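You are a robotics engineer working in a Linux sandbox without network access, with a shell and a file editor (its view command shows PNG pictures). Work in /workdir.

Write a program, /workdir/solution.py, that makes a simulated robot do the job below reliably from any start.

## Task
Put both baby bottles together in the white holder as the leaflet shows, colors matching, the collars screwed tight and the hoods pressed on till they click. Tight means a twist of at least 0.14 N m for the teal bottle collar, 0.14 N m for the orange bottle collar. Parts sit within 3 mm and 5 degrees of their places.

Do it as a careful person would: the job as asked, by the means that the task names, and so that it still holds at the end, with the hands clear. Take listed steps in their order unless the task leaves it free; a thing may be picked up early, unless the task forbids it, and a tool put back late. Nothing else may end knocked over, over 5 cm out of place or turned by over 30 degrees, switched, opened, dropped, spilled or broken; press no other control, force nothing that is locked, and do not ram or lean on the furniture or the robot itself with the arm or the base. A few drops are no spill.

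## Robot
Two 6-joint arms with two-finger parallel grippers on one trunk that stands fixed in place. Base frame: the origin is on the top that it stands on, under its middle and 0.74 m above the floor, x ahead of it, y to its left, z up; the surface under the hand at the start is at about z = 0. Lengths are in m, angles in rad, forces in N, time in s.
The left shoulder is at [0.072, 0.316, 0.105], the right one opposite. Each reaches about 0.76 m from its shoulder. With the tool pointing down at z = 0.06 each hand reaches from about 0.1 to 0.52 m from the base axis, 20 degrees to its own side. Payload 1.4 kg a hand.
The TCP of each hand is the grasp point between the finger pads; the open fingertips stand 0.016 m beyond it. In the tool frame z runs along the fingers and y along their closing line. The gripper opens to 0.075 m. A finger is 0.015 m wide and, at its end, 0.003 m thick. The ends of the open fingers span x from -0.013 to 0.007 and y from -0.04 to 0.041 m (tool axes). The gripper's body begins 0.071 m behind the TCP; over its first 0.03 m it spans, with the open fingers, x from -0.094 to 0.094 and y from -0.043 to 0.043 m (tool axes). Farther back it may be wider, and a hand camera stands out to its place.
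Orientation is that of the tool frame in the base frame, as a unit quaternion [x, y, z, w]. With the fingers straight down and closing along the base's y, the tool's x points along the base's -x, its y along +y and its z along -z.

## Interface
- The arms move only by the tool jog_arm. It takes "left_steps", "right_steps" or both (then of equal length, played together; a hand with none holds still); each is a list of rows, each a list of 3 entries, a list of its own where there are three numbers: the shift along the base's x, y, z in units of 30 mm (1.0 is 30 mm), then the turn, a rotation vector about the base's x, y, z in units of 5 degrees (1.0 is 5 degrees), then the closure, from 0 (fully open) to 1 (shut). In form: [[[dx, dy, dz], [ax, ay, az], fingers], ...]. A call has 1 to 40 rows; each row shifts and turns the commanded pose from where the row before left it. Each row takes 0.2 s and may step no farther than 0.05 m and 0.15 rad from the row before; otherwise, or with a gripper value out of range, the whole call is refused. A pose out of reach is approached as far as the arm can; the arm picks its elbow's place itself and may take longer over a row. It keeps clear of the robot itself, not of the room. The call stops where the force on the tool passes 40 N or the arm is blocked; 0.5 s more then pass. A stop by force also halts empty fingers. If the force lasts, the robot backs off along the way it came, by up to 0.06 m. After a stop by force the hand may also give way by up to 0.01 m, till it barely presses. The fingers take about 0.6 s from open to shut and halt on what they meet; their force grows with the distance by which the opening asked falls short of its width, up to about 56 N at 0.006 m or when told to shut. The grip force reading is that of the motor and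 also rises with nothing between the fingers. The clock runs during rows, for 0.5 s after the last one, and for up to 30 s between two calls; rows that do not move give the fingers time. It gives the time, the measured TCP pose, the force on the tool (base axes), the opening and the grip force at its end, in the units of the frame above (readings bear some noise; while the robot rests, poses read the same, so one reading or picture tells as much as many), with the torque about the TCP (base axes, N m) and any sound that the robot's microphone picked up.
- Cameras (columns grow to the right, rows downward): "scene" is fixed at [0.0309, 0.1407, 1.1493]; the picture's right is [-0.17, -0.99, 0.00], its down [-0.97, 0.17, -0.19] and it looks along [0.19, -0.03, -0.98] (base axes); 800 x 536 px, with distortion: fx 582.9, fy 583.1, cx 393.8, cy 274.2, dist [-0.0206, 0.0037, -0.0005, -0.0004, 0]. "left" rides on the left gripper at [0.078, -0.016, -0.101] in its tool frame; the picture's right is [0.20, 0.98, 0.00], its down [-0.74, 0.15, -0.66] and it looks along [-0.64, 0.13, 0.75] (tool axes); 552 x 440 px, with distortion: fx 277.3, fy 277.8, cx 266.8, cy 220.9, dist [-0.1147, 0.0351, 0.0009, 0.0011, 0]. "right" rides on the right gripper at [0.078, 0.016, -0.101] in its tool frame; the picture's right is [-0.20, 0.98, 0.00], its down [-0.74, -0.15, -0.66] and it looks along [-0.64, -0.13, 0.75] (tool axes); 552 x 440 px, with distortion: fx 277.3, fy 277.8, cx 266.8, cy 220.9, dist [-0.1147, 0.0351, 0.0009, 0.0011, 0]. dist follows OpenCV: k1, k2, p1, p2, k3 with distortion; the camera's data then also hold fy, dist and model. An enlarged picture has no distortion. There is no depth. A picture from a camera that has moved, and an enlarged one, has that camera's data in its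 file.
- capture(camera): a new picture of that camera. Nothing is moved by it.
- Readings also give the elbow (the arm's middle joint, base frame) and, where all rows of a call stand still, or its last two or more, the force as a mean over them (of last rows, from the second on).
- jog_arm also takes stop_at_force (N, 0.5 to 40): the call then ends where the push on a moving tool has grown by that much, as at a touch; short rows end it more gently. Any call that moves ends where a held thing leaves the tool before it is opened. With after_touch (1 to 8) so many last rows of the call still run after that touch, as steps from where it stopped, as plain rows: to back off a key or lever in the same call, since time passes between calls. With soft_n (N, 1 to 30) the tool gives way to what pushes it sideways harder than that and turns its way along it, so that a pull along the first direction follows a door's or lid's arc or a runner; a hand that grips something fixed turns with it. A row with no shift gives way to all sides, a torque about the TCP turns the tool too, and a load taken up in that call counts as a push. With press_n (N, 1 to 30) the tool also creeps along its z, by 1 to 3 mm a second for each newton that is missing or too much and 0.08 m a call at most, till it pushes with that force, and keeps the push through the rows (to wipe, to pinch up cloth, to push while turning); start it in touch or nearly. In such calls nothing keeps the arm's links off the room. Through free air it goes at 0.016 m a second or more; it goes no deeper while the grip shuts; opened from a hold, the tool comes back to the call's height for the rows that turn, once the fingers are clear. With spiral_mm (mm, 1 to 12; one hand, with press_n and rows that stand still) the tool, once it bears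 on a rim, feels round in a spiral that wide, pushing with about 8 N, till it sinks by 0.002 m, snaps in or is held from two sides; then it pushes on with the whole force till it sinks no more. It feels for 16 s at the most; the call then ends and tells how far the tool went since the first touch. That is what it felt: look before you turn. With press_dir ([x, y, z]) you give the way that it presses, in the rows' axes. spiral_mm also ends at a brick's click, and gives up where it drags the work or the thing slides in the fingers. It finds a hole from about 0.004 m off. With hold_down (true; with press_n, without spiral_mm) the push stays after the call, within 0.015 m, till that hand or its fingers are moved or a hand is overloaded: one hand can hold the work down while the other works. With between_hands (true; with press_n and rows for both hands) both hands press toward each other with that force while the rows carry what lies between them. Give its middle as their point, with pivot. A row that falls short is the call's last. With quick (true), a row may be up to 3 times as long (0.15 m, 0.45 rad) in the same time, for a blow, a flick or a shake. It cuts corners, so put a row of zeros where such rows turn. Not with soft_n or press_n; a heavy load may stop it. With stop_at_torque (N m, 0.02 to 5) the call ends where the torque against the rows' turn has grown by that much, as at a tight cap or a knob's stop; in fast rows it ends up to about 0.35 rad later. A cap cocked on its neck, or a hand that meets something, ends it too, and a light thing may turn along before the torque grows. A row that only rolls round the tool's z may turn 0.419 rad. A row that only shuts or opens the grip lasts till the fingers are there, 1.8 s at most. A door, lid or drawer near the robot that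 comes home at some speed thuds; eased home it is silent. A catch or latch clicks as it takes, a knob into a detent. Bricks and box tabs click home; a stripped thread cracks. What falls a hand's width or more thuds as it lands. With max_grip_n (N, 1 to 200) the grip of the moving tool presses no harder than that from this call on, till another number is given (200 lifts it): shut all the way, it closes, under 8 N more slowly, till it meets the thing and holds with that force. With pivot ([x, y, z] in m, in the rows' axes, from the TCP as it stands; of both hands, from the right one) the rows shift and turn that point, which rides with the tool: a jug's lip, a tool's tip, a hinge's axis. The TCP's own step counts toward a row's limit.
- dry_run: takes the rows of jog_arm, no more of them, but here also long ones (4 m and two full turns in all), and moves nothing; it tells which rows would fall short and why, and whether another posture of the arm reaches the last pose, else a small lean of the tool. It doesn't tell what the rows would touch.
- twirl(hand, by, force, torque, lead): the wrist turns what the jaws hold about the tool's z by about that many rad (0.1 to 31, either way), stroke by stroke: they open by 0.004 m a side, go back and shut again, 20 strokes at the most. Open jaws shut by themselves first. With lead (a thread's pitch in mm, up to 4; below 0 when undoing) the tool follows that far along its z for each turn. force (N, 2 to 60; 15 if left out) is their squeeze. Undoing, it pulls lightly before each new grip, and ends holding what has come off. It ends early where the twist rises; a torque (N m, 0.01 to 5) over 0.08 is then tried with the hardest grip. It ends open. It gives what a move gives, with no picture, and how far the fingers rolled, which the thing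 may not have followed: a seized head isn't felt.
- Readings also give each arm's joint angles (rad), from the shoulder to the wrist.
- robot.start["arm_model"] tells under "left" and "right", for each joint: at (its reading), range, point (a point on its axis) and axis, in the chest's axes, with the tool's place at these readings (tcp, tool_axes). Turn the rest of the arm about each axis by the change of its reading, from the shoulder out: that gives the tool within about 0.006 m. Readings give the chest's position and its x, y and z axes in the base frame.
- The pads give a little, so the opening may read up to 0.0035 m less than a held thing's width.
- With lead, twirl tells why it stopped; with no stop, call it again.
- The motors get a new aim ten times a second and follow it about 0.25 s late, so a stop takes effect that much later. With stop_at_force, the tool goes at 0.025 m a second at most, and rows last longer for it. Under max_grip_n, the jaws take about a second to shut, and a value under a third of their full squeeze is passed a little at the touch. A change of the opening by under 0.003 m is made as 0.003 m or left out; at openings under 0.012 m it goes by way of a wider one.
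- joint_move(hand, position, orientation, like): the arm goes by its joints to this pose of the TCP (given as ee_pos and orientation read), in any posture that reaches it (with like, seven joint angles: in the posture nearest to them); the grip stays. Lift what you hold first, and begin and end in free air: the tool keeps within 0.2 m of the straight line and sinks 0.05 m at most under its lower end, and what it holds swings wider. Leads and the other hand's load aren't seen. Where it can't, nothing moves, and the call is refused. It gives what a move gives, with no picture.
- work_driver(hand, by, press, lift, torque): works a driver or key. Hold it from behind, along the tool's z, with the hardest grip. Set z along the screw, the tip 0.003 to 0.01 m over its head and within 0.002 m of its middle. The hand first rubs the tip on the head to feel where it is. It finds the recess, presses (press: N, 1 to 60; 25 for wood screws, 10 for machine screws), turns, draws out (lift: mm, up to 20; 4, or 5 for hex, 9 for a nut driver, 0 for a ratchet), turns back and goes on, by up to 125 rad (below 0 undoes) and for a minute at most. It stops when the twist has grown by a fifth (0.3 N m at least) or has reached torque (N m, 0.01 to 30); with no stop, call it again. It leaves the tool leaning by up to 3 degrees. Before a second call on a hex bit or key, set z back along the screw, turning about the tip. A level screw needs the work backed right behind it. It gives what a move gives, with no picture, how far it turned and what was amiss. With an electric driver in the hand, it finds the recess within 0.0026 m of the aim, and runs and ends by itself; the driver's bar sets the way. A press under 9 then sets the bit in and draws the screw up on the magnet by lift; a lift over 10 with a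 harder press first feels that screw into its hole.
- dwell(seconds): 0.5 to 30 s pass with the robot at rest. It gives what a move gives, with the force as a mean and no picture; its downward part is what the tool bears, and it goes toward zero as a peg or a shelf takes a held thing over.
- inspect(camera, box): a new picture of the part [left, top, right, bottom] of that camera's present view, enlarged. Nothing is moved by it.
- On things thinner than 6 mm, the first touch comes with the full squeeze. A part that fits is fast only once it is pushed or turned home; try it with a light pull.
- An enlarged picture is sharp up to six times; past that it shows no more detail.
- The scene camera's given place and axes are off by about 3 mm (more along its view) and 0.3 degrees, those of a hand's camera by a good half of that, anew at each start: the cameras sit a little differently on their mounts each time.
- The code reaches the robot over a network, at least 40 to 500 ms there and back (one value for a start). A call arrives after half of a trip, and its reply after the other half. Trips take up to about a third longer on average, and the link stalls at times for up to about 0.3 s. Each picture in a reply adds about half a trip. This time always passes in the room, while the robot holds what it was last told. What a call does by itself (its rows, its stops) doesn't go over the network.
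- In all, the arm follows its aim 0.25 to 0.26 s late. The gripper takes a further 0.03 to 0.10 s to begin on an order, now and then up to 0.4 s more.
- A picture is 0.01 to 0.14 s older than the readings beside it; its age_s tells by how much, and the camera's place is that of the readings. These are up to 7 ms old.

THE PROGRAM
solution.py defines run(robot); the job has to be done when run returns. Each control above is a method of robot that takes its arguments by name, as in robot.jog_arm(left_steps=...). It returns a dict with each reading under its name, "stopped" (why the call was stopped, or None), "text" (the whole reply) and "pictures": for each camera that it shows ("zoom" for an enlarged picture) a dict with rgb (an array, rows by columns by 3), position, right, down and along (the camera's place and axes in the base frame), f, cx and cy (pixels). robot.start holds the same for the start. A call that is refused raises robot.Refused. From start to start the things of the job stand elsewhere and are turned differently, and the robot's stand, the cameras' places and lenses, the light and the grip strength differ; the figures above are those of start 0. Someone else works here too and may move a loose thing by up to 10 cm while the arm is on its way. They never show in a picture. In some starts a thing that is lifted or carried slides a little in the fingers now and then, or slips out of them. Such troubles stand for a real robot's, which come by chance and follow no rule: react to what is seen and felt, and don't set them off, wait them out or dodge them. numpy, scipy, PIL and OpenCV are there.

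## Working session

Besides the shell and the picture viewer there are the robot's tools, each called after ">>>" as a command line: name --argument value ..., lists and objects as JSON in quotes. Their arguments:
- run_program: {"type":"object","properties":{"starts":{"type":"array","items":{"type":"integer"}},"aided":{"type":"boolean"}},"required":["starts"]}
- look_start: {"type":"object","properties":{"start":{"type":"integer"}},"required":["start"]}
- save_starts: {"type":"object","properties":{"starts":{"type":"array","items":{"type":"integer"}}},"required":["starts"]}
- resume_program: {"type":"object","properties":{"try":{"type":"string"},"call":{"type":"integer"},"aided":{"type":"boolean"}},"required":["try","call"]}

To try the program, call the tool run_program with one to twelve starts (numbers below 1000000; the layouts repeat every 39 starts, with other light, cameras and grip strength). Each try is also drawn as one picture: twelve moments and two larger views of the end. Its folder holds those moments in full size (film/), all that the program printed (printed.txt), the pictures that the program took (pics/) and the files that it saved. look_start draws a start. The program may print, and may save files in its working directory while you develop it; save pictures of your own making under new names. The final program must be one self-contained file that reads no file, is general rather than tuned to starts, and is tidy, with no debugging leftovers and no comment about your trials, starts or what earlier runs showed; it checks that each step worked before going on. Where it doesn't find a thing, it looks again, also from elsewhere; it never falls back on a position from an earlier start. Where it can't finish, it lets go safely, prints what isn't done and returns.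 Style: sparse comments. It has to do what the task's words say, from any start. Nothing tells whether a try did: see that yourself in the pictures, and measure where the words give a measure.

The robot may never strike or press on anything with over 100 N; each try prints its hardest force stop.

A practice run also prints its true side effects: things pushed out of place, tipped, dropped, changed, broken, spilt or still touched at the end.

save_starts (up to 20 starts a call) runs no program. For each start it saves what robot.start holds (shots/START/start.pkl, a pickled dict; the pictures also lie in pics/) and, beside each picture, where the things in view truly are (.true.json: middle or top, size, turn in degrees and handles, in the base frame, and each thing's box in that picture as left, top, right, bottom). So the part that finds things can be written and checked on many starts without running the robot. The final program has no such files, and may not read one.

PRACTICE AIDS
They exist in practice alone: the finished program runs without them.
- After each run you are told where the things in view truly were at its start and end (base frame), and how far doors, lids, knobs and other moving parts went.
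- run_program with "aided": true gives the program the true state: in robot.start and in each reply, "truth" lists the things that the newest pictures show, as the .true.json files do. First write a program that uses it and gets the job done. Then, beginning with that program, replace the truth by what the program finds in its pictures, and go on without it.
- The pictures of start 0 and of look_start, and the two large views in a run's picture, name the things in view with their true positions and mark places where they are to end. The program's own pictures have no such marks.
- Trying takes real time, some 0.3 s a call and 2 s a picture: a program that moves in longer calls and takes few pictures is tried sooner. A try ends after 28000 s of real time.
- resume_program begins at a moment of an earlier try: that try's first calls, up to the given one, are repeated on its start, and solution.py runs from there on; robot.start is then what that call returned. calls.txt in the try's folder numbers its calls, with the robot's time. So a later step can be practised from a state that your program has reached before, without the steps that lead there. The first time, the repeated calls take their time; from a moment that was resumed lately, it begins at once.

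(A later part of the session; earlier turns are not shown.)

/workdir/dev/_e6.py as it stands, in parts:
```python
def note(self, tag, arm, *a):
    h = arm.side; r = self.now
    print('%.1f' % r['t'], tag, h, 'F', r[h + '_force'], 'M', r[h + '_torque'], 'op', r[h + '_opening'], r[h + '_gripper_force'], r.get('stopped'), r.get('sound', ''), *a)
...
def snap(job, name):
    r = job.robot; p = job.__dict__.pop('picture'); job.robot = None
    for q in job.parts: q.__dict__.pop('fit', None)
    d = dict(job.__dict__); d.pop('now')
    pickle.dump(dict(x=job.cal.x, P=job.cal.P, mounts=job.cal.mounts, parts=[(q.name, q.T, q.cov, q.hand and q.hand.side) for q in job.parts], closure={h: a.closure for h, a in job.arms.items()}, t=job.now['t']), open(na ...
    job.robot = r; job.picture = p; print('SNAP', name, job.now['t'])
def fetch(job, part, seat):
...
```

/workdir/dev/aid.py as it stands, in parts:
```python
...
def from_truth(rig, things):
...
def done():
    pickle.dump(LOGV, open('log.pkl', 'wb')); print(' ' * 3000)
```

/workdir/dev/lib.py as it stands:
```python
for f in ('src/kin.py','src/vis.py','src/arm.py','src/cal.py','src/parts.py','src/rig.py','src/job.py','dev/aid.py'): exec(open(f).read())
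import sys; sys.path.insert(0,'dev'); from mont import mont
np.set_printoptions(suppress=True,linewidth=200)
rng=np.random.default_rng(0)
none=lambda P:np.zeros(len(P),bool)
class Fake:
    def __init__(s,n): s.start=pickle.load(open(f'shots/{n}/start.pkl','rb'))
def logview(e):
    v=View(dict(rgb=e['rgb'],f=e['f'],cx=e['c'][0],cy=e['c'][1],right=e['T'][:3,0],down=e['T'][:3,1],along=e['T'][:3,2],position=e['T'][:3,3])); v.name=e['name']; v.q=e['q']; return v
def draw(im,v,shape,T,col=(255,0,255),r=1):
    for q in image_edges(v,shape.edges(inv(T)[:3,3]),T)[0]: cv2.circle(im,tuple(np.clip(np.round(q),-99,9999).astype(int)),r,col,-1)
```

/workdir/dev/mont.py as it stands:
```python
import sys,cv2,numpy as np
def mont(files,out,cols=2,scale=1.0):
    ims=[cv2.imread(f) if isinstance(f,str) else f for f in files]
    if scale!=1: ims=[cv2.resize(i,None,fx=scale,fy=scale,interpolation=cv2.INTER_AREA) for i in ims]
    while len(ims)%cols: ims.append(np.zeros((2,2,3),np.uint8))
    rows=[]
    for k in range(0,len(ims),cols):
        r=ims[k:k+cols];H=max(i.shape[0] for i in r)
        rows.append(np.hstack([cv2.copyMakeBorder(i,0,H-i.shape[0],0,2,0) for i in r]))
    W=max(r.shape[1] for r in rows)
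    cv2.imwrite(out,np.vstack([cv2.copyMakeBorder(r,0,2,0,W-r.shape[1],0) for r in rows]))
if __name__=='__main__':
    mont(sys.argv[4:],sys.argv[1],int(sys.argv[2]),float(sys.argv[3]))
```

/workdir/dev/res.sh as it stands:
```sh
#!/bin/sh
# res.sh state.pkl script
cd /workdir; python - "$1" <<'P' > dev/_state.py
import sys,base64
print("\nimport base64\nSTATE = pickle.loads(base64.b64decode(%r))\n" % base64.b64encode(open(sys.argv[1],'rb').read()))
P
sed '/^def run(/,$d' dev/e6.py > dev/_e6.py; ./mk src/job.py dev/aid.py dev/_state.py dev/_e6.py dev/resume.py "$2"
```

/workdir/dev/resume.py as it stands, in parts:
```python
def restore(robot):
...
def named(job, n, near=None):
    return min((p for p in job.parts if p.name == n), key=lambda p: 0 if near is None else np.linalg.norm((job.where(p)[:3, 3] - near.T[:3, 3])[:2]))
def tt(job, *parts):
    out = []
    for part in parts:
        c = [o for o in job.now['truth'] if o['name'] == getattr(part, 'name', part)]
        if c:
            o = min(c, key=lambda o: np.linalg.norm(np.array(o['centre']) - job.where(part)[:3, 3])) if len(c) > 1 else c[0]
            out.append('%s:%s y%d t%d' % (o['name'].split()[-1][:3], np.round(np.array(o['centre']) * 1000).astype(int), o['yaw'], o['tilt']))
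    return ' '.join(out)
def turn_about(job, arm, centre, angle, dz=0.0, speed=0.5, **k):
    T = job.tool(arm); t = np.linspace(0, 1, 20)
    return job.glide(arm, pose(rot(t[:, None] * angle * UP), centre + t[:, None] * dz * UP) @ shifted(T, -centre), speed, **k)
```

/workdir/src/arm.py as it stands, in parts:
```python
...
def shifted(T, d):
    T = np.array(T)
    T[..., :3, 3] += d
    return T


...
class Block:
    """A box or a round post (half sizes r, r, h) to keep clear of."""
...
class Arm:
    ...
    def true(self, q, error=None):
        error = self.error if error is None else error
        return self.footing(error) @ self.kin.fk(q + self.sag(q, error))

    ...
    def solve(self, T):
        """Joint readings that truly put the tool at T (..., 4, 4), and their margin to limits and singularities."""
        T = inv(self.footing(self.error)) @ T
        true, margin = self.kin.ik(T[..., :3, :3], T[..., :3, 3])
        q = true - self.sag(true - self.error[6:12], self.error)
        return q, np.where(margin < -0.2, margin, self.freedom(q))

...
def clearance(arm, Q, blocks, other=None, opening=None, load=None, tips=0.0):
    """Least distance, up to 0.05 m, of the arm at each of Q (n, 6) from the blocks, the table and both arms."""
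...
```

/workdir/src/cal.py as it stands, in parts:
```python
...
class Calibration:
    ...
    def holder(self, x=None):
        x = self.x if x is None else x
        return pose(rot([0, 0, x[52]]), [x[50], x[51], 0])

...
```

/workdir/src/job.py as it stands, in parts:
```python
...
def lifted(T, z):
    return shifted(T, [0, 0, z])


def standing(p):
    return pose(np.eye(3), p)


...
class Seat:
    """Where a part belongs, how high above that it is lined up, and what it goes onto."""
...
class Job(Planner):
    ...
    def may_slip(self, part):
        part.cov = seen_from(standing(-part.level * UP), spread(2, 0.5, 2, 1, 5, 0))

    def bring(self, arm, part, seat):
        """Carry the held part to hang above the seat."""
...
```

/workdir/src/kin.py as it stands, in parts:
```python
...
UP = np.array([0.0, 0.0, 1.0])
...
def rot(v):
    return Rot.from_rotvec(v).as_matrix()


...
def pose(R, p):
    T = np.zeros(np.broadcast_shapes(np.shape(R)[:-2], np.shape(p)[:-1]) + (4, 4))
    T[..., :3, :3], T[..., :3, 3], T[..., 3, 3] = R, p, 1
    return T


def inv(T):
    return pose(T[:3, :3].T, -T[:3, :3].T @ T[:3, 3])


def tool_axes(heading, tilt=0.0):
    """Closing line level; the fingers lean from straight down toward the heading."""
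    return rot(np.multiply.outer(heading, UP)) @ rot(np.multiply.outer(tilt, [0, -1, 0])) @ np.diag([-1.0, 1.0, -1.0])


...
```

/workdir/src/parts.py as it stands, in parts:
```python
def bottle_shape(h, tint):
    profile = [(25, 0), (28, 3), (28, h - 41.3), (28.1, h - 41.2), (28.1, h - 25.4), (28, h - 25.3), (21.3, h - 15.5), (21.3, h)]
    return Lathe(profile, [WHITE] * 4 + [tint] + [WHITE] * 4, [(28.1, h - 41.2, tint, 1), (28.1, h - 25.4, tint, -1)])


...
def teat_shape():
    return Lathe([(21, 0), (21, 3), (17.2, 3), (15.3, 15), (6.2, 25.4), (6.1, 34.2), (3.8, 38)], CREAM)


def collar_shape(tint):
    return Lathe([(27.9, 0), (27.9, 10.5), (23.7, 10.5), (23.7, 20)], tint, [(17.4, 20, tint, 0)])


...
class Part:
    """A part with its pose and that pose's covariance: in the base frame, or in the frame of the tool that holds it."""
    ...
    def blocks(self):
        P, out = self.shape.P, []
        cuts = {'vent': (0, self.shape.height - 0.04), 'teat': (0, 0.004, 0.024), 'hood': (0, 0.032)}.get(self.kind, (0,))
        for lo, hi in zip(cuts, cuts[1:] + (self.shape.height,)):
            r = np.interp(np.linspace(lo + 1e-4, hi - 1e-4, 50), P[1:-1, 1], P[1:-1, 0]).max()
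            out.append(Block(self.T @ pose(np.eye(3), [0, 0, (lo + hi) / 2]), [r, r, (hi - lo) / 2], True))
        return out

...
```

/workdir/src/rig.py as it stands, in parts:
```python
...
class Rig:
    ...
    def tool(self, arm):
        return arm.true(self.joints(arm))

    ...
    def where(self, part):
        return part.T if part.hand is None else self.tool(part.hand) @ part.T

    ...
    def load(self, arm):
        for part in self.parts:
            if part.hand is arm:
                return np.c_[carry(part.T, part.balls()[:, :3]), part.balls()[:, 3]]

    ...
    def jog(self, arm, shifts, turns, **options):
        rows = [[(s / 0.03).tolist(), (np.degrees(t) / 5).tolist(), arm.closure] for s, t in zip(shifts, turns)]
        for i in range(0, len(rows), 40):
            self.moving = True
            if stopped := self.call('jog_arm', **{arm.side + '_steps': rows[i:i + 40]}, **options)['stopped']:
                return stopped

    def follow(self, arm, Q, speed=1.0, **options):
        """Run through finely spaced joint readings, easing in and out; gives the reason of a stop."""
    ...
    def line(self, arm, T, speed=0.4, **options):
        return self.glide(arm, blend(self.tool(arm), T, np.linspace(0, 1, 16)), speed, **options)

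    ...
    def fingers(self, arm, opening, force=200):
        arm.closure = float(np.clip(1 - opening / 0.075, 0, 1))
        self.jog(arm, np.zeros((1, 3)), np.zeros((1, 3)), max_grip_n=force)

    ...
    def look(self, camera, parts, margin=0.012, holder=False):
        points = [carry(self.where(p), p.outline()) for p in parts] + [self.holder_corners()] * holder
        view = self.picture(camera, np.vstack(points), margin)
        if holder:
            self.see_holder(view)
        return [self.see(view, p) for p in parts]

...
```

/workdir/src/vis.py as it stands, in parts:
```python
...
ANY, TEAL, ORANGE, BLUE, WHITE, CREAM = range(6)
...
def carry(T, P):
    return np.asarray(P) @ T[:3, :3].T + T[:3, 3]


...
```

View /workdir/start0/pics/000_scene.png

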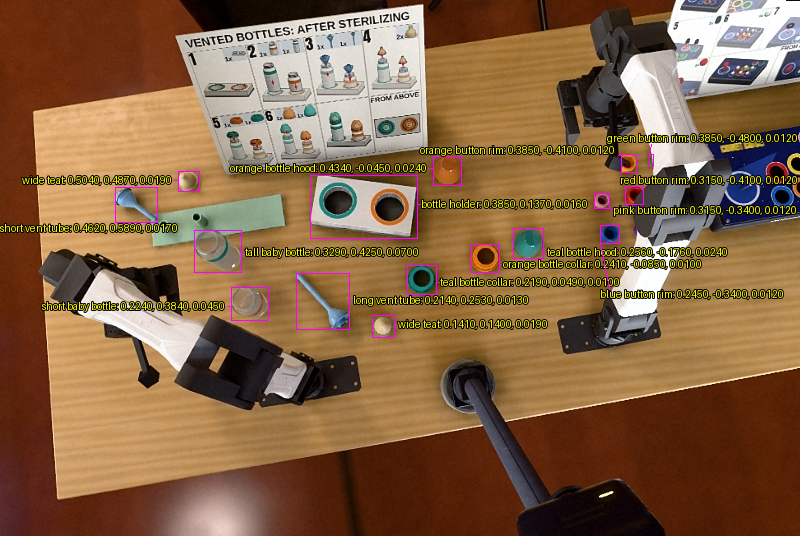

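```bash
cd /workdir && cat > dev/e8.py <<'E'
def extra(job):
    return [l for l in job.now['text'].split('\n') if not l.startswith(('left', 'right', 'chest', 't:'))]
def arc(job, arm, centre, skip, span):
    T = job.tool(arm); A = np.radians(np.arange(-180, 181, 3.0))
    Q, free = arm.solve(pose(rot(A[:, None] * UP), centre) @ shifted(T, -centre))
    ok = (free > 0.05) & (clearance(arm, Q, job.blocks(skip), None, span) > 0.006)
    lo = hi = 60
    while lo > 0 and ok[lo - 1] and np.abs(Q[lo - 1] - Q[lo]).max() < 0.25: lo -= 1
    while hi < 120 and ok[hi + 1] and np.abs(Q[hi + 1] - Q[hi]).max() < 0.25: hi += 1
    return A[lo], A[hi]
def run(robot):
    job = restore(robot)
    try:
        b = named(job, 'short baby bottle'); v = named(job, 'short vent tube'); t = named(job, 'wide teat', b); c = named(job, 'orange bottle collar')
        seat = lambda: standing(carry(b.T, [0, 0, b.shape.height]) + 0.006 * UP)
        S = Seat(seat(), 0.05, [b, v, t])
        arm = fetch(job, c, S)
        turn = job.bring(arm, c, S); job.may_slip(c)
        job.look(arm.side, [c, t, b])
        mid = np.r_[t.T[:2, 3], 0.096]
        goal = lambda z: pose(turn, mid + z * UP) @ inv(c.T)
        st = lambda tag: job.note(tag, arm, 'z', round(job.where(c)[2, 3] * 1000 - 96, 1), tt(job, c, t, b), extra(job) or '')
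        for z in (0.04, 0.012, 0.004, -0.003, -0.008, -0.014):
            job.line(arm, goal(z), 0.2); st('down %.3f' % z)
            if job.where(c)[2, 3] - 0.096 - z > 0.006: break
        job.jog(arm, np.zeros((3, 3)), np.zeros((3, 3))); st('zero')
        job.jog(arm, np.zeros((5, 3)), np.zeros((5, 3)), press_n=4, press_dir=[0, 0, -1]); st('press')
        job.look(arm.side, [c, t, b]); snap(job, 'on')
        total = 0
        for k in range(6):
            centre = job.where(c)[:3, 3]
            lo, hi = arc(job, arm, centre, [b, v, t, c], 0.075); print('arc', lo, hi)
            n = int(-lo / 0.4)
            for i in range(n):
                turn_about(job, arm, job.where(c)[:3, 3], -0.4, press_n=4, press_dir=[0, 0, -1]); total += 0.4; st('turn %.1f' % total)
                if job.now[arm.side + '_torque'][2] > 0.3: return
            centre = job.where(c)[:3, 3]
            job.fingers(arm, 0.075); st('open')
            turn_about(job, arm, centre, hi - lo - (-lo - 0.4 * n) - 0.05, speed=0.8)
            job.fingers(arm, 0, 30); st('shut')
    finally:
        job.look(arm.side, [c, t, b]); done()
E
dev/res.sh runs/012_start15/teats.pkl dev/e8.py
```

```text
(no output)
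```

>>> resume_program --try "runs/012_start15" --call 200 --aided true

```text
start 15: the program ran to its end; ended at 415 s after 51 calls; force stops 0; side effects: wb collar orange is still touched; picture: runs/015_start15/film.png
truly, at the start (base frame, m): bottle holder middle [0.303, -0.139, 0.016], turned -4.0 degrees; tall baby bottle middle [0.216, 0.207, 0.07], turned 51.0 degrees; long vent tube middle [0.613, 0.223, 0.013], turned -155.0 degrees; wide teat middle [0.159, -0.005, 0.019], turned -171.0 degrees; short baby bottle middle [0.29, -0.019, 0.045], turned -38.0 degrees; short vent tube middle [0.341, 0.317, 0.013], turned 117.0 degrees; wide teat middle [0.271, 0.114, 0.019], turned 171.0 degrees; teal bottle collar middle [0.299, -0.387, 0.01], turned -17.0 degrees; teal bottle hood middle [0.436, -0.323, 0.024], turned -49.0 degrees; orange bottle collar middle [0.116, -0.152, 0.01], turned -176.0 degrees; orange bottle hood middle [0.4, -0.428, 0.024], turned 2.0 degrees; drying stand middle [0.41, 0.135, 0.023], turned -90.0 degrees; leaflet middle [0.603, -0.1, 0.133], turned -90.0 degrees; blue button rim middle [0.245, -0.64, 0.012], turned -90.0 degrees; orange button rim middle [0.385, -0.71, 0.012], turned -90.0 degrees; red button rim middle [0.315, -0.71, 0.012], turned -90.0 degrees
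truly, at the end (base frame, m): bottle holder middle [0.303, -0.139, 0.016], turned -4.0 degrees; tall baby bottle middle [0.251, -0.135, 0.076], turned -9.0 degrees; long vent tube middle [0.252, -0.136, 0.087], turned 44.0 degrees; wide teat middle [0.256, -0.143, 0.172], turned -125.0 degrees; short baby bottle middle [0.354, -0.143, 0.052], turned -25.0 degrees; short vent tube middle [0.353, -0.144, 0.063], turned -11.0 degrees; wide teat middle [0.351, -0.146, 0.119], turned -157.0 degrees; teal bottle collar middle [0.299, -0.387, 0.01], turned -17.0 degrees; teal bottle hood middle [0.436, -0.323, 0.024], turned -49.0 degrees; orange bottle collar middle [0.352, -0.145, 0.102], turned -163.0 degrees; orange bottle hood middle [0.4, -0.428, 0.024], turned 2.0 degrees; leaflet middle [0.603, -0.1, 0.133], turned -90.0 degrees; drying stand middle [0.41, 0.135, 0.023], turned -90.0 degrees; blue button rim middle [0.245, -0.64, 0.012], turned -90.0 degrees; pink button rim middle [0.315, -0.64, 0.012], turned -90.0 degrees; purple button rim middle [0.245, -0.71, 0.012], turned -90.0 degrees
```

```bash
cd /workdir && ./pr 015 300; ls runs/015*/pics; tail -32 runs/015*/calls.txt | cut -c1-100
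```

```text
PLAN orange collar left 40.0 False
353.1 grip left F [0.3, 1.2, 2.7] M [-0.02, 0.06, -0.01] op 0.0548 17.0 [-1.2 -1.4 1. 0.3 0.1 0.1]
 orange collar q0.70 s1.00 sur3 mid [ 117.8 -153.2 44.3] tilt 0.1 truth ([0.117, -0.152, 0.045], 0)
356.2 held left F [-1.1, 1.1, -0.4] M [-0.03, 0.03, -0.03] op 0.0548 16.5 orange collar q0.60 s0.91 sur2 mid [ 116.7 -155.1 46.6] tilt 0.5 truth ([0.118, -0.153, 0.046], 0) [ 6.5 -0.7 16.3 -0.1 -140.3 -0.4]
366.6 down 0.040 left F [2.0, -4.5, 0.5] M [0.0, 0.03, 0.03] op 0.0548 17.2 z 36.5 col:[ 357 -140 143] y-95 t1 tea:[ 357 -140 118] y-159 t0 bot:[ 356 -142 51] y-22 t0 
368.6 down 0.012 left F [1.1, -2.5, 1.9] M [0.01, 0.03, -0.01] op 0.0548 16.6 z 13.0 col:[ 355 -140 120] y-95 t1 tea:[ 357 -140 118] y-159 t0 bot:[ 356 -142 51] y-22 t0 
370.1 down 0.004 left F [0.2, -0.1, 0.4] M [0.02, 0.02, 0.02] op 0.0548 16.1 z 5.1 col:[ 355 -140 112] y-95 t1 tea:[ 357 -140 118] y-159 t0 bot:[ 356 -142 51] y-22 t0 
371.7 down -0.003 left F [0.5, -1.1, 0.7] M [0.02, -0.02, -0.01] op 0.0548 16.8 z -2.7 col:[ 355 -141 104] y-95 t1 tea:[ 356 -140 118] y-159 t0 bot:[ 356 -142 51] y-22 t0 
372.7 down -0.008 left F [-1.8, 2.5, -0.2] M [0.0, 0.02, -0.03] op 0.0548 16.1 z -5.9 col:[ 354 -141 101] y-95 t1 tea:[ 354 -142 118] y-161 t1 bot:[ 355 -141 51] y-21 t1 
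374.2 down -0.014 left F [-0.2, -1.7, 8.1] M [0.06, 0.05, -0.01] op 0.0548 16.4 z -6.9 col:[ 360 -146 102] y-94 t3 tea:[ 360 -147 119] y-159 t3 bot:[ 358 -144 52] y-20 t3 
375.6 zero left F [-0.4, 0.2, 7.1] M [0.02, 0.0, -0.02] op 0.0548 16.1 z -6.9 col:[ 360 -146 102] y-94 t3 tea:[ 361 -147 119] y-159 t3 bot:[ 358 -144 52] y-20 t3 
377.4 press left F [-0.7, 1.0, 8.2] M [-0.02, 0.04, -0.02] op 0.0548 16.9 z -7.0 col:[ 360 -146 102] y-94 t3 tea:[ 360 -147 119] y-159 t3 bot:[ 358 -144 52] y-20 t3 
SNAP on 378.7
arc -1.3089969389957472 0.10471975511965978
381.8 turn 0.4 left F [-3.1, 2.3, 4.1] M [-0.05, 0.01, 0.07] op 0.0548 16.0 z -6.9 col:[ 359 -147 102] y-116 t3 tea:[ 359 -148 119] y-162 t3 bot:[ 358 -144 52] y-22 t3 
384.4 turn 0.8 left F [-3.4, 3.6, 6.2] M [-0.05, 0.12, 0.06] op 0.0548 16.3 z -7.9 col:[ 357 -148 102] y-140 t3 tea:[ 357 -149 119] y-163 t3 bot:[ 357 -145 52] y-24 t3 
386.9 turn 1.2 left F [-3.3, 4.3, 7.2] M [-0.02, 0.13, 0.03] op 0.0548 16.5 z -7.9 col:[ 355 -147 102] y-163 t3 tea:[ 354 -148 119] y-164 t3 bot:[ 356 -145 52] y-25 t3 
388.1 open left F [-0.6, 0.0, 0.9] M [-0.06, 0.03, 0.02] op 0.0748 0.1 z -16.3 col:[ 357 -143 101] y-162 t0 tea:[ 357 -143 118] y-161 t0 bot:[ 357 -143 51] y-24 t0 
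393.8 shut left F [0.5, 0.0, -0.6] M [0.0, -0.04, -0.01] op 0.0548 30.2 z -18.5 col:[ 356 -144 101] y-162 t1 tea:[ 356 -144 118] y-161 t1 bot:[ 357 -144 51] y-24 t1 
arc 0.0 0.0
395.0 open left F [0.0, 0.1, -0.7] M [-0.03, -0.02, 0.03] op 0.0748 0.3 z -18.6 col:[ 357 -143 101] y-162 t0 tea:[ 357 -142 118] y-161 t0 bot:[ 357 -143 51] y-24 t0 
397.7 shut left F [-1.1, 0.8, 0.0] M [-0.03, -0.01, 0.01] op 0.0548 28.9 z -18.9 col:[ 355 -147 102] y-163 t3 tea:[ 354 -148 119] y-158 t3 bot:[ 356 -145 52] y-25 t3 
arc 0.0 0.0
398.9 open left F [-0.7, -0.1, -0.8] M [0.03, 0.01, 0.0] op 0.0748 0.1 z -18.9 col:[ 357 -143 101] y-163 t0 tea:[ 357 -143 118] y-157 t0 bot:[ 357 -143 51] y-25 t0 
401.6 shut left F [-0.9, 0.7, 0.4] M [0.0, 0.0, 0.0] op 0.055 30.1 z -18.8 col:[ 354 -147 102] y-163 t3 tea:[ 354 -147 119] y-157 t3 bot:[ 356 -145 52] y-24 t3 
arc 0.0 0.0
402.8 open left F [0.4, 0.2, -0.1] M [-0.02, 0.0, 0.0] op 0.075 0.1 z -18.8 col:[ 357 -143 101] y-162 t0 tea:[ 357 -143 118] y-156 t0 bot:[ 357 -143 51] y-24 t0 
405.5 shut left F [-0.3, 0.1, -0.5] M [-0.02, 0.0, 0.01] op 0.0548 28.5 z -18.7 col:[ 354 -146 102] y-162 t3 tea:[ 354 -147 119] y-156 t3 bot:[ 356 -144 52] y-24 t3 
arc 0.0 0.0
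406.7 open left F [0.3, -0.2, -0.3] M [0.01, 0.0, -0.02] op 0.0748 0.0 z -18.7 col:[ 357 -143 101] y-162 t0 tea:[ 357 -143 118] y-155 t0 bot:[ 357 -143 51] y-24 t0 
409.6 shut left F [-3.2, 4.8, -0.5] M [-0.05, 0.02, -0.04] op 0.0544 30.3 z -19.8 col:[ 353 -147 102] y-163 t3 tea:[ 353 -148 119] y-157 t3 bot:[ 355 -144 52] y-25 t3 
arc 0.0 0.0
410.8 open left F [-1.2, 1.4, -1.3] M [-0.01, -0.03, -0.03] op 0.075 0.2 z -18.8 col:[ 357 -142 101] y-163 t0 tea:[ 356 -142 118] y-157 t0 bot:[ 357 -142 51] y-25 t0 
413.5 shut left F [-1.2, 1.6, -0.4] M [-0.07, 0.01, -0.01] op 0.0542 28.2 z -20.0 col:[ 352 -145 102] y-163 t3 tea:[ 351 -146 119] y-157 t3 bot:[ 354 -143 52] y-25 t3 
238_scene.json
238_scene.png
239_left.json
239_left.png
240_right.json
240_right.png
241_scene.json
241_scene.png
246_zoom.json
246_zoom.png
254_zoom.json
254_zoom.png
257_zoom.json
257_zoom.png
268_zoom.json
268_zoom.png
293_zoom.json
293_zoom.png
220 368.6 s jog_arm
221 370.1 s jog_arm
222 371.7 s jog_arm
223 372.7 s jog_arm
224 374.2 s jog_arm
225 375.6 s jog_arm
226 377.4 s jog_arm
227 378.7 s dwell
228 379.0 s inspect
229 381.8 s jog_arm
230 384.4 s jog_arm
231 386.9 s jog_arm
232 388.1 s jog_arm
233 392.1 s jog_arm
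234 393.8 s jog_arm
235 395.0 s jog_arm
236 396.0 s jog_arm
237 397.7 s jog_arm
238 398.9 s jog_arm
239 399.9 s jog_arm
240 401.6 s jog_arm
241 402.8 s jog_arm
242 403.8 s jog_arm
243 405.5 s jog_arm
244 406.7 s jog_arm
245 407.6 s jog_arm
246 409.6 s jog_arm
247 410.8 s jog_arm
248 411.8 s jog_arm
249 413.5 s jog_arm
250 414.9 s dwell
251 415.1 s inspect
```

```bash
cd /workdir && ls runs/015*/film; python dev/mont.py /tmp/m.png 2 1.0 runs/015*/pics/268_zoom.png runs/015*/pics/293_zoom.png; python -c "
from PIL import Image
for f in ['/tmp/m.png','runs/015_start15/film.png']: print(Image.open(f).size)"
```

```text
00_334s.png
01_334s.png
02_334s.png
03_335s.png
04_353s.png
05_353s.png
06_372s.png
07_372s.png
08_392s.png
09_414s.png
10_414s.png
11_415s.png
(1108, 445)
(1280, 1000)
```

View /tmp/m.png

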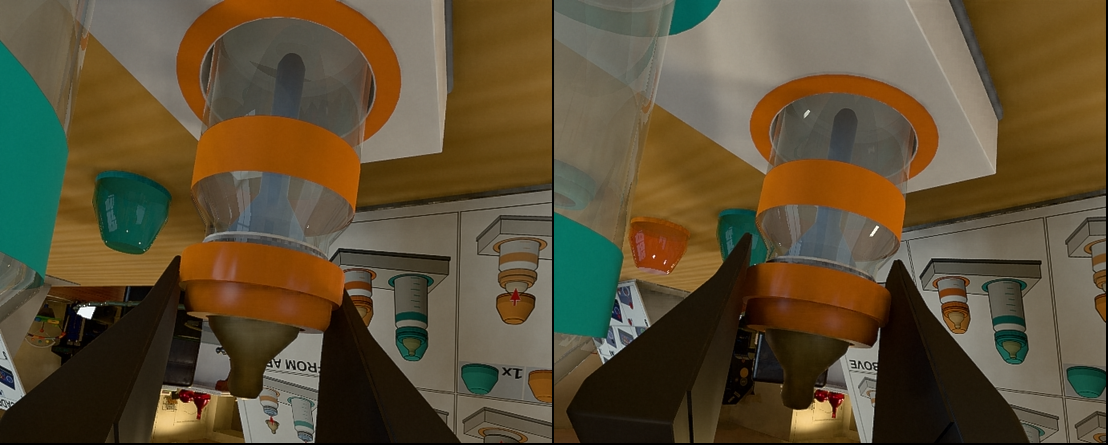

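View /workdir/runs/015_start15/film.png

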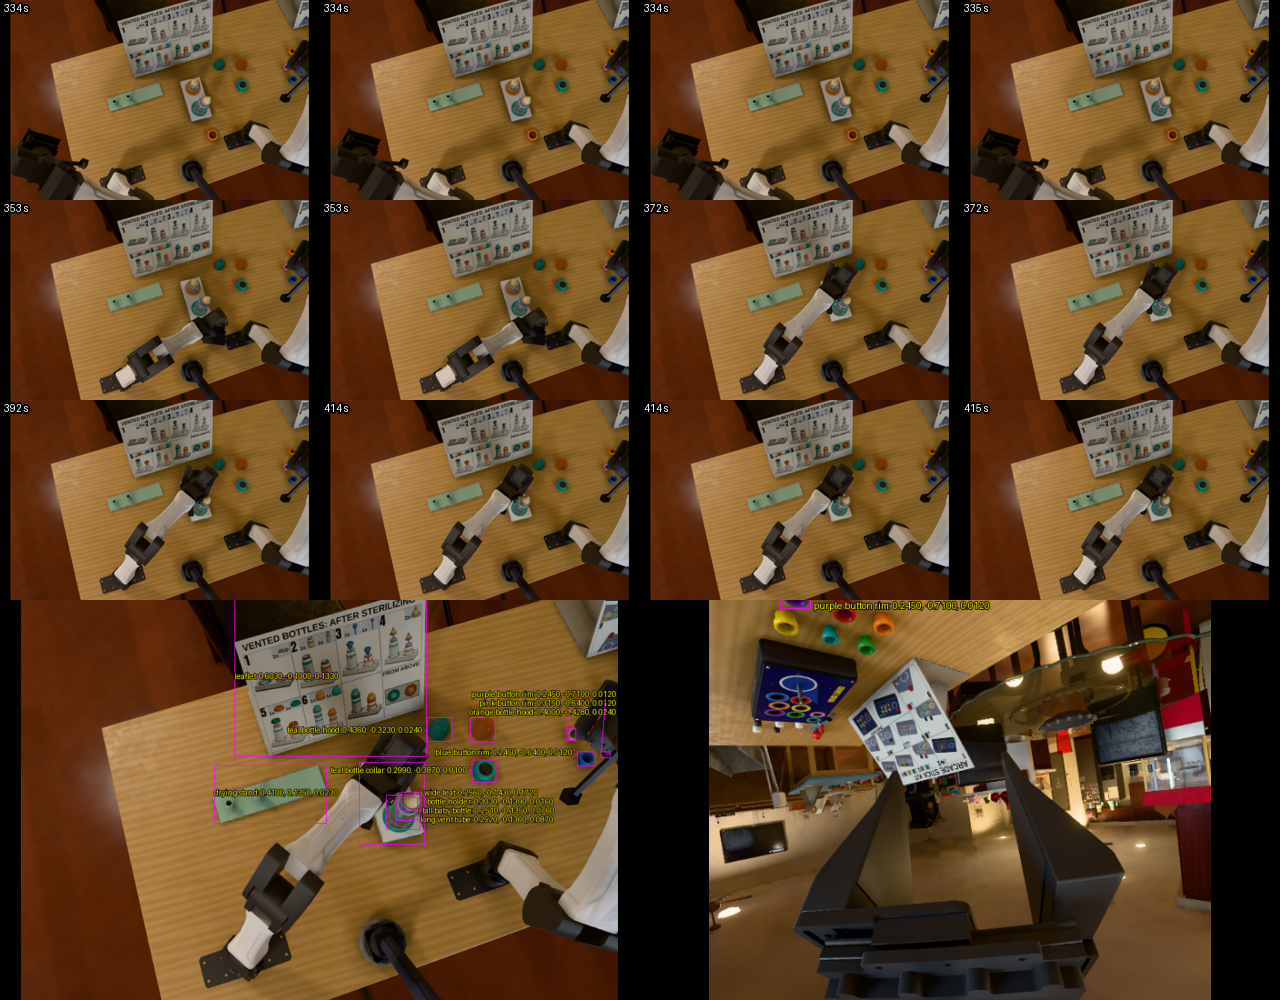

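```bash
cd /workdir && cat > dev/e8.py <<'E'
def extra(job):
    return [l for l in job.now['text'].split('\n') if not l.startswith(('left', 'right', 'chest', 't:'))]
def arc(job, arm, T, centre, skip, span):
    A = np.radians(np.arange(-180, 181, 3.0))
    Q, free = arm.solve(pose(rot(A[:, None] * UP), centre) @ shifted(T, -centre))
    ok = (free > 0.05) & (clearance(arm, Q, job.blocks(skip), None, span) > 0.006)
    lo = hi = 60
    while lo > 0 and ok[lo - 1] and np.abs(Q[lo - 1] - Q[lo]).max() < 0.25: lo -= 1
    while hi < 120 and ok[hi + 1] and np.abs(Q[hi + 1] - Q[hi]).max() < 0.25: hi += 1
    return A[lo], A[hi]
def run(robot):
    job = restore(robot)
    try:
        b = named(job, 'short baby bottle'); v = named(job, 'short vent tube'); t = named(job, 'wide teat', b); c = named(job, 'orange bottle collar')
        seat = lambda: standing(carry(b.T, [0, 0, b.shape.height]) + 0.006 * UP)
        S = Seat(seat(), 0.05, [b, v, t])
        arm = fetch(job, c, S)
        turn = job.bring(arm, c, S); job.may_slip(c)
        job.look(arm.side, [c, t, b])
        mid = np.r_[t.T[:2, 3], 0.096]
        goal = lambda z: pose(turn, mid + z * UP) @ inv(c.T)
        st = lambda tag: job.note(tag, arm, 'z', round(job.where(c)[2, 3] * 1000 - 96, 1), tt(job, c, b), extra(job) or '')
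        for z in (0.04, 0.012, -0.002):
            job.line(arm, goal(z), 0.2); st('down %.3f' % z)
        T0 = goal(0); lo, hi = arc(job, arm, goal(-0.006), mid, [b, v, t, c], 0.075); print('arc', lo, hi)
        at = [0.0, -0.002]
        def go(a, z, speed=0.6, **k):
            u = np.linspace(0, 1, 24); A = at[0] + (a - at[0]) * u; Z = at[1] + (z - at[1]) * u
            Q = arm.solve(pose(rot(A[:, None] * UP), mid + Z[:, None] * UP) @ shifted(T0, -mid))[0]
            at[:] = a, z
            return job.follow(arm, Q, speed, **k)
        total = 0; z = -0.005
        go(0, z - 0.004, 0.2); st('press')
        for k in range(16):
            a0 = at[0]; total += a0 - lo; z = max(job.where(c)[2, 3] - 0.096, -0.013)
            go(lo, z - 0.005); st('turn %.1f' % total)
            if job.now[arm.side + '_torque'][2] > 0.35: break
            z = max(job.where(c)[2, 3] - 0.096, -0.013)
            go(lo, z); job.fingers(arm, 0.075); print('   ', tt(job, c, t, b))
            go(hi, z, 0.9); job.fingers(arm, 0, 30)
    finally:
        job.look(arm.side, [c, t, b]); done()
E
dev/res.sh runs/012_start15/teats.pkl dev/e8.py
```

```text
(no output)
```

>>> resume_program --try "runs/012_start15" --call 200 --aided true

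```text
start 15: the program ran to its end; ended at 513 s after 107 calls; force stops 0; side effects: none; picture: runs/016_start15/film.png
truly, at the start (base frame, m): bottle holder middle [0.303, -0.139, 0.016], turned -4.0 degrees; tall baby bottle middle [0.216, 0.207, 0.07], turned 51.0 degrees; long vent tube middle [0.613, 0.223, 0.013], turned -155.0 degrees; wide teat middle [0.159, -0.005, 0.019], turned -171.0 degrees; short baby bottle middle [0.29, -0.019, 0.045], turned -38.0 degrees; short vent tube middle [0.341, 0.317, 0.013], turned 117.0 degrees; wide teat middle [0.271, 0.114, 0.019], turned 171.0 degrees; teal bottle collar middle [0.299, -0.387, 0.01], turned -17.0 degrees; teal bottle hood middle [0.436, -0.323, 0.024], turned -49.0 degrees; orange bottle collar middle [0.116, -0.152, 0.01], turned -176.0 degrees; orange bottle hood middle [0.4, -0.428, 0.024], turned 2.0 degrees; drying stand middle [0.41, 0.135, 0.023], turned -90.0 degrees; leaflet middle [0.603, -0.1, 0.133], turned -90.0 degrees; blue button rim middle [0.245, -0.64, 0.012], turned -90.0 degrees; orange button rim middle [0.385, -0.71, 0.012], turned -90.0 degrees; red button rim middle [0.315, -0.71, 0.012], turned -90.0 degrees
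truly, at the end (base frame, m): bottle holder middle [0.303, -0.139, 0.016], turned -4.0 degrees; tall baby bottle middle [0.25, -0.136, 0.076], turned -13.0 degrees; long vent tube middle [0.251, -0.137, 0.087], turned 40.0 degrees; wide teat middle [0.253, -0.145, 0.172], turned -129.0 degrees; short baby bottle middle [0.356, -0.141, 0.051], turned -47.0 degrees; wide teat middle [0.355, -0.141, 0.118], turned 176.0 degrees; teal bottle collar middle [0.299, -0.387, 0.01], turned -17.0 degrees; teal bottle hood middle [0.436, -0.323, 0.024], turned -49.0 degrees; orange bottle collar middle [0.356, -0.141, 0.1], turned 94.0 degrees; orange bottle hood middle [0.4, -0.428, 0.024], turned 2.0 degrees; leaflet middle [0.603, -0.1, 0.133], turned -90.0 degrees; drying stand middle [0.41, 0.135, 0.023], turned -90.0 degrees; blue button rim middle [0.245, -0.64, 0.012], turned -90.0 degrees; pink button rim middle [0.315, -0.64, 0.012], turned -90.0 degrees; purple button rim middle [0.245, -0.71, 0.012], turned -90.0 degrees; red button rim middle [0.315, -0.71, 0.012], turned -90.0 degrees
```

```bash
cd /workdir && ./pr 016 200 | tail -n +5
```

```text
369.4 down 0.040 left F [1.7, -2.9, 1.3] M [0.05, 0.01, 0.0] op 0.0548 17.2 z 38.0 col:[ 355 -139 145] y-95 t1 bot:[ 356 -142 51] y-22 t0 
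371.3 down 0.012 left F [-2.5, 2.9, -2.9] M [-0.04, 0.0, -0.02] op 0.0548 17.4 z 12.3 col:[ 355 -140 120] y-95 t1 bot:[ 356 -142 51] y-22 t0 
372.9 down -0.002 left F [-1.0, 0.3, 1.0] M [-0.04, -0.01, 0.02] op 0.0548 17.0 z 2.6 col:[ 357 -143 110] y-95 t2 bot:[ 358 -143 52] y-22 t2 
arc -0.15707963267948966 0.15707963267948966
373.9 press left F [-3.5, 6.8, 0.7] M [-0.04, 0.0, 0.02] op 0.0548 16.9 z -4.9 col:[ 356 -142 103] y-95 t6 bot:[ 357 -142 51] y-22 t0 
375.6 turn 0.2 left F [-2.1, 3.4, -1.3] M [-0.04, 0.0, 0.01] op 0.0548 16.8 z -5.4 col:[ 356 -142 102] y-103 t3 bot:[ 357 -142 51] y-23 t0 
 col:[ 357 -142 101] y-98 t0 tea:[ 358 -142 118] y-168 t0 bot:[ 357 -142 51] y-20 t0
383.3 turn 0.5 left F [-1.1, -0.7, 4.3] M [0.06, 0.07, 0.07] op 0.0546 29.1 z -3.5 col:[ 358 -144 101] y-115 t1 bot:[ 357 -143 51] y-23 t1 
 col:[ 355 -141 101] y-115 t0 tea:[ 355 -140 118] y-171 t0 bot:[ 355 -141 51] y-23 t0
391.1 turn 0.8 left F [-4.4, 5.9, -0.1] M [-0.11, -0.04, 0.05] op 0.0548 28.7 z -3.2 col:[ 356 -141 101] y-133 t1 bot:[ 355 -141 51] y-29 t1 
 col:[ 354 -141 101] y-133 t0 tea:[ 354 -140 118] y-177 t0 bot:[ 354 -141 51] y-29 t0
399.2 turn 1.1 left F [0.4, -1.8, 3.9] M [0.15, 0.05, 0.04] op 0.0534 29.1 z -3.2 col:[ 354 -141 101] y-151 t0 bot:[ 354 -141 51] y-30 t0 
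 col:[ 354 -141 101] y-151 t0 tea:[ 353 -141 118] y-178 t0 bot:[ 354 -141 51] y-30 t0
407.0 turn 1.4 left F [1.8, -4.1, 4.5] M [0.07, -0.01, 0.03] op 0.0548 28.7 z -2.7 col:[ 356 -142 101] y-168 t2 bot:[ 355 -141 52] y-32 t1 
 col:[ 354 -141 101] y-168 t0 tea:[ 355 -142 118] y-179 t0 bot:[ 354 -141 51] y-32 t0
415.0 turn 1.7 left F [-1.7, 2.1, 0.1] M [0.06, 0.01, 0.07] op 0.0532 29.1 z -3.4 col:[ 355 -140 101] y175 t1 bot:[ 354 -141 51] y-34 t1 
 col:[ 354 -141 101] y175 t0 tea:[ 354 -141 118] y180 t0 bot:[ 354 -141 51] y-34 t0
422.8 turn 2.0 left F [-2.2, 1.3, -0.3] M [-0.01, -0.03, 0.07] op 0.0538 28.6 z -0.8 col:[ 355 -141 101] y157 t1 bot:[ 354 -141 51] y-35 t1 
 col:[ 354 -141 100] y157 t0 tea:[ 354 -142 118] y178 t0 bot:[ 354 -141 51] y-36 t0
430.6 turn 2.4 left F [1.3, -2.8, 5.2] M [0.08, 0.05, 0.01] op 0.0532 28.4 z 0.2 col:[ 356 -141 101] y140 t2 bot:[ 355 -141 52] y-37 t2 
 col:[ 354 -141 100] y139 t0 tea:[ 353 -142 118] y177 t0 bot:[ 354 -141 51] y-37 t0
438.4 turn 2.7 left F [1.2, -3.4, 3.4] M [0.04, -0.02, 0.03] op 0.053 28.3 z 0.8 col:[ 356 -141 101] y122 t1 bot:[ 355 -141 51] y-42 t1 
 col:[ 354 -141 100] y122 t0 tea:[ 355 -142 118] y173 t0 bot:[ 354 -141 51] y-42 t0
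446.5 turn 3.0 left F [3.7, -5.7, 4.6] M [0.08, 0.01, 0.07] op 0.0444 26.8 z 6.6 col:[ 355 -139 101] y98 t3 bot:[ 354 -141 52] y-50 t3 
 col:[ 355 -144 100] y99 t0 tea:[ 355 -143 118] y163 t0 bot:[ 355 -144 51] y-49 t0
455.1 turn 3.3 left F [2.8, -5.6, 3.7] M [0.13, 0.0, 0.06] op 0.0474 28.7 z 7.8 col:[ 359 -142 101] y82 t3 bot:[ 356 -142 52] y-52 t3 
 col:[ 353 -142 100] y81 t0 tea:[ 354 -142 118] y161 t0 bot:[ 353 -142 51] y-52 t0
464.7 turn 3.6 left F [1.7, -4.1, 1.1] M [0.02, -0.01, -0.02] op 0.0 19.9 z 19.1 col:[ 349 -137 102] y97 t6 bot:[ 353 -141 53] y-44 t6 
 col:[ 343 -148 103] y95 t9 tea:[ 340 -150 120] y175 t9 bot:[ 351 -145 55] y-46 t9
474.5 turn 3.9 left F [2.1, -3.3, 0.2] M [0.02, 0.0, 0.01] op 0.0 16.6 z 31.8 col:[ 356 -141 100] y94 t0 bot:[ 356 -141 51] y-47 t0 
 col:[ 356 -141 100] y94 t0 tea:[ 355 -141 118] y176 t0 bot:[ 356 -141 51] y-47 t0
484.1 turn 4.2 left F [-1.6, 2.4, -1.1] M [-0.07, -0.05, 0.01] op 0.0 29.2 z 44.3 col:[ 356 -141 100] y94 t0 bot:[ 356 -141 51] y-47 t0 
 col:[ 356 -141 100] y94 t0 tea:[ 355 -141 118] y176 t0 bot:[ 356 -141 51] y-47 t0
493.8 turn 4.6 left F [2.8, -4.7, 2.2] M [0.03, 0.03, 0.05] op 0.0 19.2 z 54.4 col:[ 356 -141 100] y94 t0 bot:[ 356 -141 51] y-47 t0 
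 col:[ 356 -141 100] y94 t0 tea:[ 355 -141 118] y176 t0 bot:[ 356 -141 51] y-47 t0
503.4 turn 4.9 left F [-5.9, 6.0, -3.6] M [-0.04, 0.04, 0.02] op 0.0 14.1 z 65.7 col:[ 356 -141 100] y94 t0 bot:[ 356 -141 51] y-47 t0 
 col:[ 356 -141 100] y94 t0 tea:[ 355 -141 118] y176 t0 bot:[ 356 -141 51] y-47 t0
```

```bash
cd /workdir && cat dev/tp.py; cat > dev/arc.py <<'E'
exec(open('dev/lib.py').read())
import json
def longest(ok, Q):
    n=len(ok); best=(0,0); 
    link=ok & np.roll(ok,-1) & (np.abs(np.roll(Q,-1,0)-Q).max(1)<0.35)
    for i in range(n):
        if link[i] and not link[i-1]:
            k=0
            while link[(i+k)%n] and k<n: k+=1
            best=max(best,(k,i))
    return best
A=np.radians(np.arange(0,360,5))
for n in range(0,39):
    job=Job(Fake(n)); th=json.load(open(f'shots/{n}/pics/000_scene.true.json')); th=th if isinstance(th,list) else th['things']
    from_truth(job,th)
    L=[o for o in th if o['name']=='leaflet']
    if L: job.others[0]=Block(pose(rot([0,0,np.radians(L[0]['yaw']+90)])@rot([0,0.49,0]),L[0]['centre']),[0.01,0.215,0.155])
    H=job.cal.holder(); job.parts=[]
    for x,h in((-.052,140),(.052,90)):
        b=Part('b','bottle',bottle_shape(h,TEAL)); b.T=standing(carry(H,[x,0,.006])); t=Part('t','teat',teat_shape()); t.T=lifted(b.T,h/1000+.003); c=Part('c','collar',collar_shape(TEAL)); c.T=lifted(b.T,h/1000-.007); job.parts+=[b,t,c]
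    s='%2d %s '%(n,np.round(job.cal.x[50:],2))
    for k in(0,3):
        b,t,c=job.parts[k:k+3]; s+=' | '
        for arm in job.arms.values():
            r=[]
            for lean in (0,10,20,30,45,60):
                R=tool_axes(A,np.radians(lean)); T=c.T@pose(R,0.005*UP-0.006*R[...,2])
                Q,free=arm.solve(T); ok=free>0.04
                if ok.any(): ok[ok]=clearance(arm,Q[ok],job.blocks([b,t,c]),None,0.07)>0.008
                r.append(longest(ok,Q)[0]*5)
            s+=' '.join('%3d'%v for v in r)+' ;'
    print(s)
E
python dev/arc.py
```

```text
exec(open('dev/lib.py').read())
import json
def setup(s):
    job=Job(Fake(s)); th=json.load(open(f'shots/{s}/pics/000_scene.true.json'))['things']; from_truth(job,th)
    L=[o for o in th if o['name']=='leaflet']
    c=L[0]['centre'] if L else [.6,job.cal.x[51]*.8,.133]
    job.others[0]=Block(pose(rot([0,.49,0]),c),[.005,.21,.15]); return job
if __name__=='__main__':
 for s in map(int,sys.argv[1:]):
  job=setup(s); t0=time.time(); out=[]
  N=lambda n:[p for p in job.parts if p.name==n]
  B=N('tall baby bottle')+N('short baby bottle'); V=N('long vent tube')+N('short vent tube'); T=N('wide teat'); C=N('teal bottle collar')+N('orange bottle collar'); H=N('teal bottle hood')+N('orange bottle hood')
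  for k,(PP,dz,rise) in enumerate(((B,None,.045),(V,None,None),(T,.003,.025),(C,-.008,.06),(H,.002,.05))):
    for i,p in enumerate(PP):
        x=(-.052,.052)[i]; top=.006+B[i].shape.height
        z=.006 if k==0 else top-p.shape.height+.011 if k==1 else top+dz
        seat=Seat(standing(carry(job.cal.holder(),[x,0,z])),rise or p.shape.height+.005,[q[i] for q in (B,V,T,C)[:k] if len(q)>i])
        txt=p.kind[0]
        for _ in range(3):
            pl=job.plan(p,seat)
            if pl is None: txt+='NONE'; break
            txt+='%s%d%s'%(pl[1].side[0].upper(),round(np.degrees(pl[2])),'' if pl[0]>.8 else '(%.2f)'%pl[0])
            if pl[3] is None: break
            p.rest(pl[3]); txt+='>'
        p.rest(seat.T); out.append(txt)
  print(s,' '.join(out),'%.0fs'%(time.time()-t0),flush=True)
 0 [ 0.38  0.14 -1.87]  |  40 180 170 165 155 140 ;  0   0   0   0  50  55 ; | 105  90  85 145  85  75 ;  0   0  55 135 145 150 ;
 1 [ 0.2  -0.14 -1.8 ]  |   0  40 135 145 150 100 ;245 220 185 170 155  75 ; |   0   0  25  70  25  25 ; 75  75  70  70  45  30 ;
 2 [ 0.25 -0.17  0.02]  |   0   0   0 110 135 140 ;245 190 170 150  45  35 ; |   0   0   0  80  55  60 ; 90  75  70  95  40  30 ;
 3 [ 0.22 -0.23 -1.33]  |   0   0   0  95 130 135 ;250 190 170 150  50  35 ; |   0   0   0   0   0   0 ; 80  75  35  60  40  20 ;
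 4 [ 0.18 -0.1  -0.14]  |   0 115 150 110  95  80 ;250 210 180 160  65  50 ; |  25  75  70 110  60  60 ; 75  75  70 125  70  55 ;
 5 [ 0.18  0.06 -2.65]  | 245 225 185 175 155 130 ;  0  75 140 150 150  90 ; |  65  90  85 100  45  20 ; 30  90  85 125  75  50 ;
 6 [ 0.21 -0.23 -1.12]  |   0   0   0 100 130 140 ;215 180 165 145  40  25 ; |   0   0   0   0   0   0 ; 75  75  25  60  40  20 ;
 7 [ 0.22  0.3  -2.13]  | 245 190 170 155  50  20 ;  0   0   0   0   0  10 ; |  75  55  50  60  35   0 ;  0   0   0   0  95  95 ;
 8 [ 0.3 -0.1 -1.5]  |   0  30 135 145 150 150 ; 60 190 175 165 155 110 ; |   0   0  10  60  15  20 ; 80  75  70 180 130 115 ;
 9 [ 0.3   0.18 -1.62]  | 245 220 190 170 150 135 ;  0   0   0   0  50  60 ; | 100  95  85 140  75  60 ;  0   0  55 140 150 150 ;
10 [0.23 0.21 0.07]  | 145 155 145  60  20   0 ;  0   0   0  55 115 135 ; |  90  75  70  90  35  20 ;  0   0   0  25  40  50 ;
11 [0.23 0.12 1.68]  | 245 215 185 175 155  95 ;  0  95 145 150 150 145 ; |  80  75  70  95  60  45 ;  0   0  50  70  20  25 ;
12 [0.31 0.23 1.57]  | 240 220 190 170 155 125 ;  0   0   0   0 105 125 ; |  80  75  75 160 105  90 ;  0   0   0   0   0   0 ;
13 [ 0.26 -0.1  -1.57]  |   0 120 150 155 150 150 ;240 205 185 170 155 100 ; |   0   0  60  75  25  25 ; 80  75  75 190 140 125 ;
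14 [ 0.3   0.07 -1.61]  | 245 215 185 175 155 145 ;  0   0  40 115 135  85 ; | 105  90  85 115  50  45 ; 80  75  65 185 155 150 ;
15 [ 0.3  -0.14 -0.07]  |   0   0  70 120 135 140 ;245 220 190 170 150 135 ; |   0   0   0  60  40  45 ; 80  75  70 100  50  35 ;
16 [ 0.15 -0.03  2.01]  |   0 135 155 155 115  55 ;245 220 185 170 145 115 ; |  35  55  50 140  90  80 ;100  65  55  40   0   0 ;
17 [0.28 0.12 1.68]  | 240 210 180 170 160 100 ;  0   0 125 140 150 145 ; |  80  75  70 190 135 120 ;  0   0   0  65  20  25 ;
18 [ 0.32 -0.09 -1.36]  |   0   0 135 145 150 145 ; 40 180 170 165 160 120 ; |   0   0   0  55  15  15 ; 75  75  70 175 125 110 ;
19 [ 0.39  0.15 -1.61]  |  65 195 175 165 155 145 ;  0   0   0   0  45  65 ; | 105  90  85 135  70  60 ;  0   0  15 120 135 145 ;
20 [ 0.29 -0.22 -1.57]  |   0   0   0  60 115 135 ;240 220 190 170 160 120 ; |   0   0   0   0   0   0 ; 80  75  75 160 110  90 ;
21 [ 0.28 -0.26 -2.6 ]  |   0   0   0   0  40  95 ;245 220 185 175 155  75 ; |   0   0   0   0  25  40 ; 75  75  65  75  55  35 ;
22 [ 0.29  0.23 -1.48]  | 250 210 180 170 150 130 ;  0   0   0   0   0  55 ; | 100  95  90 140  70  55 ;  0   0   0  85 125 135 ;
23 [ 0.24 -0.06 -0.24]  |  15 160 160 160 155  95 ;245 220 185 175 155 110 ; |  30  75  70  90  50  45 ; 80  75  70 125  75  60 ;
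24 [ 0.21 -0.02 -0.73]  | 240 215 185 170 130 105 ; 90 200 180 170 120  80 ; |  95  75  70  80  30  25 ; 80  75  70 165 105 100 ;
25 [0.36 0.07 2.97]  |   0   0 130 145 150  75 ;  0   0   0  90 130 100 ; |  75  75  70 205 165 155 ; 10  75  80 165 120 115 ;
26 [0.32 0.16 1.54]  | 240 205 185 170 155 115 ;  0   0  50 115 135 145 ; |  75  75  70 175 120 110 ;  0   0   0   0   0  10 ;
27 [ 0.14  0.08 -1.34]  | 220 180 165 145  45  25 ;  0   0 120 140  90  30 ; | 105  90  65  65  10   0 ; 75  70  55 120 110 100 ;
28 [ 0.29  0.08 -1.57]  | 245 220 185 175 155 145 ;  0   0  10 115 135  90 ; | 100  95  90 120  55  45 ; 80  75  70 185 155 150 ;
29 [ 0.3   0.   -1.57]  |  65 195 175 165 160 145 ;  0  20 135 145 150  95 ; |  60  95  90 100  40  35 ; 80  75  75 205 150 140 ;
30 [ 0.18 -0.   -2.04]  | 240 220 185 170 160 115 ; 20 165 165 165 155  55 ; | 105  90  85  40   5   0 ; 50  50  55 150 130 115 ;
31 [ 0.36 -0.15  2.58]  |   0   0   0   0  60  50 ; 35 170 170 160 160 105 ; |   0   0  55 140 150 150 ;100  95  85 195 130 115 ;
32 [ 0.17  0.03 -3.11]  | 240 210 185 170 155 110 ; 25 165 165 160 155 105 ; |  15  30  85  85  30  30 ; 40  45  85  60   5  10 ;
33 [ 0.28 -0.11 -1.47]  |   0  70 140 150 150 145 ;240 205 180 170 155 110 ; |   0   0  20  60  15  20 ; 80  75  70 180 130 115 ;
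34 [ 0.22 -0.03 -2.02]  |  75 195 175 165 155 145 ; 35 175 170 160 160  70 ; | 100  90  85  55  25  15 ; 55  45  50 165 140 125 ;
35 [ 0.32 -0.23 -1.61]  |   0   0   0   0 100 125 ;240 220 190 170 160 120 ; |   0   0   0   0   0   0 ; 80  75  70 165 105  95 ;
36 [ 0.33 -0.1   0.28]  |   0   0  85 125 140 145 ;240 220 190 170 160 140 ; |   0   0  70  95  60  65 ; 95  80  70  80  30  25 ;
37 [ 0.28  0.11 -1.5 ]  | 245 220 185 175 155 135 ;  0   0   0  80 120  90 ; | 100  90  85 120  55  45 ; 60  75  55 175 150 145 ;
38 [ 0.28  0.02 -1.55]  | 240 205 180 170 160 145 ;  0   0 125 145 145  95 ; |  60  95  90 105  45  40 ; 80  75  70 200 155 145 ;
```

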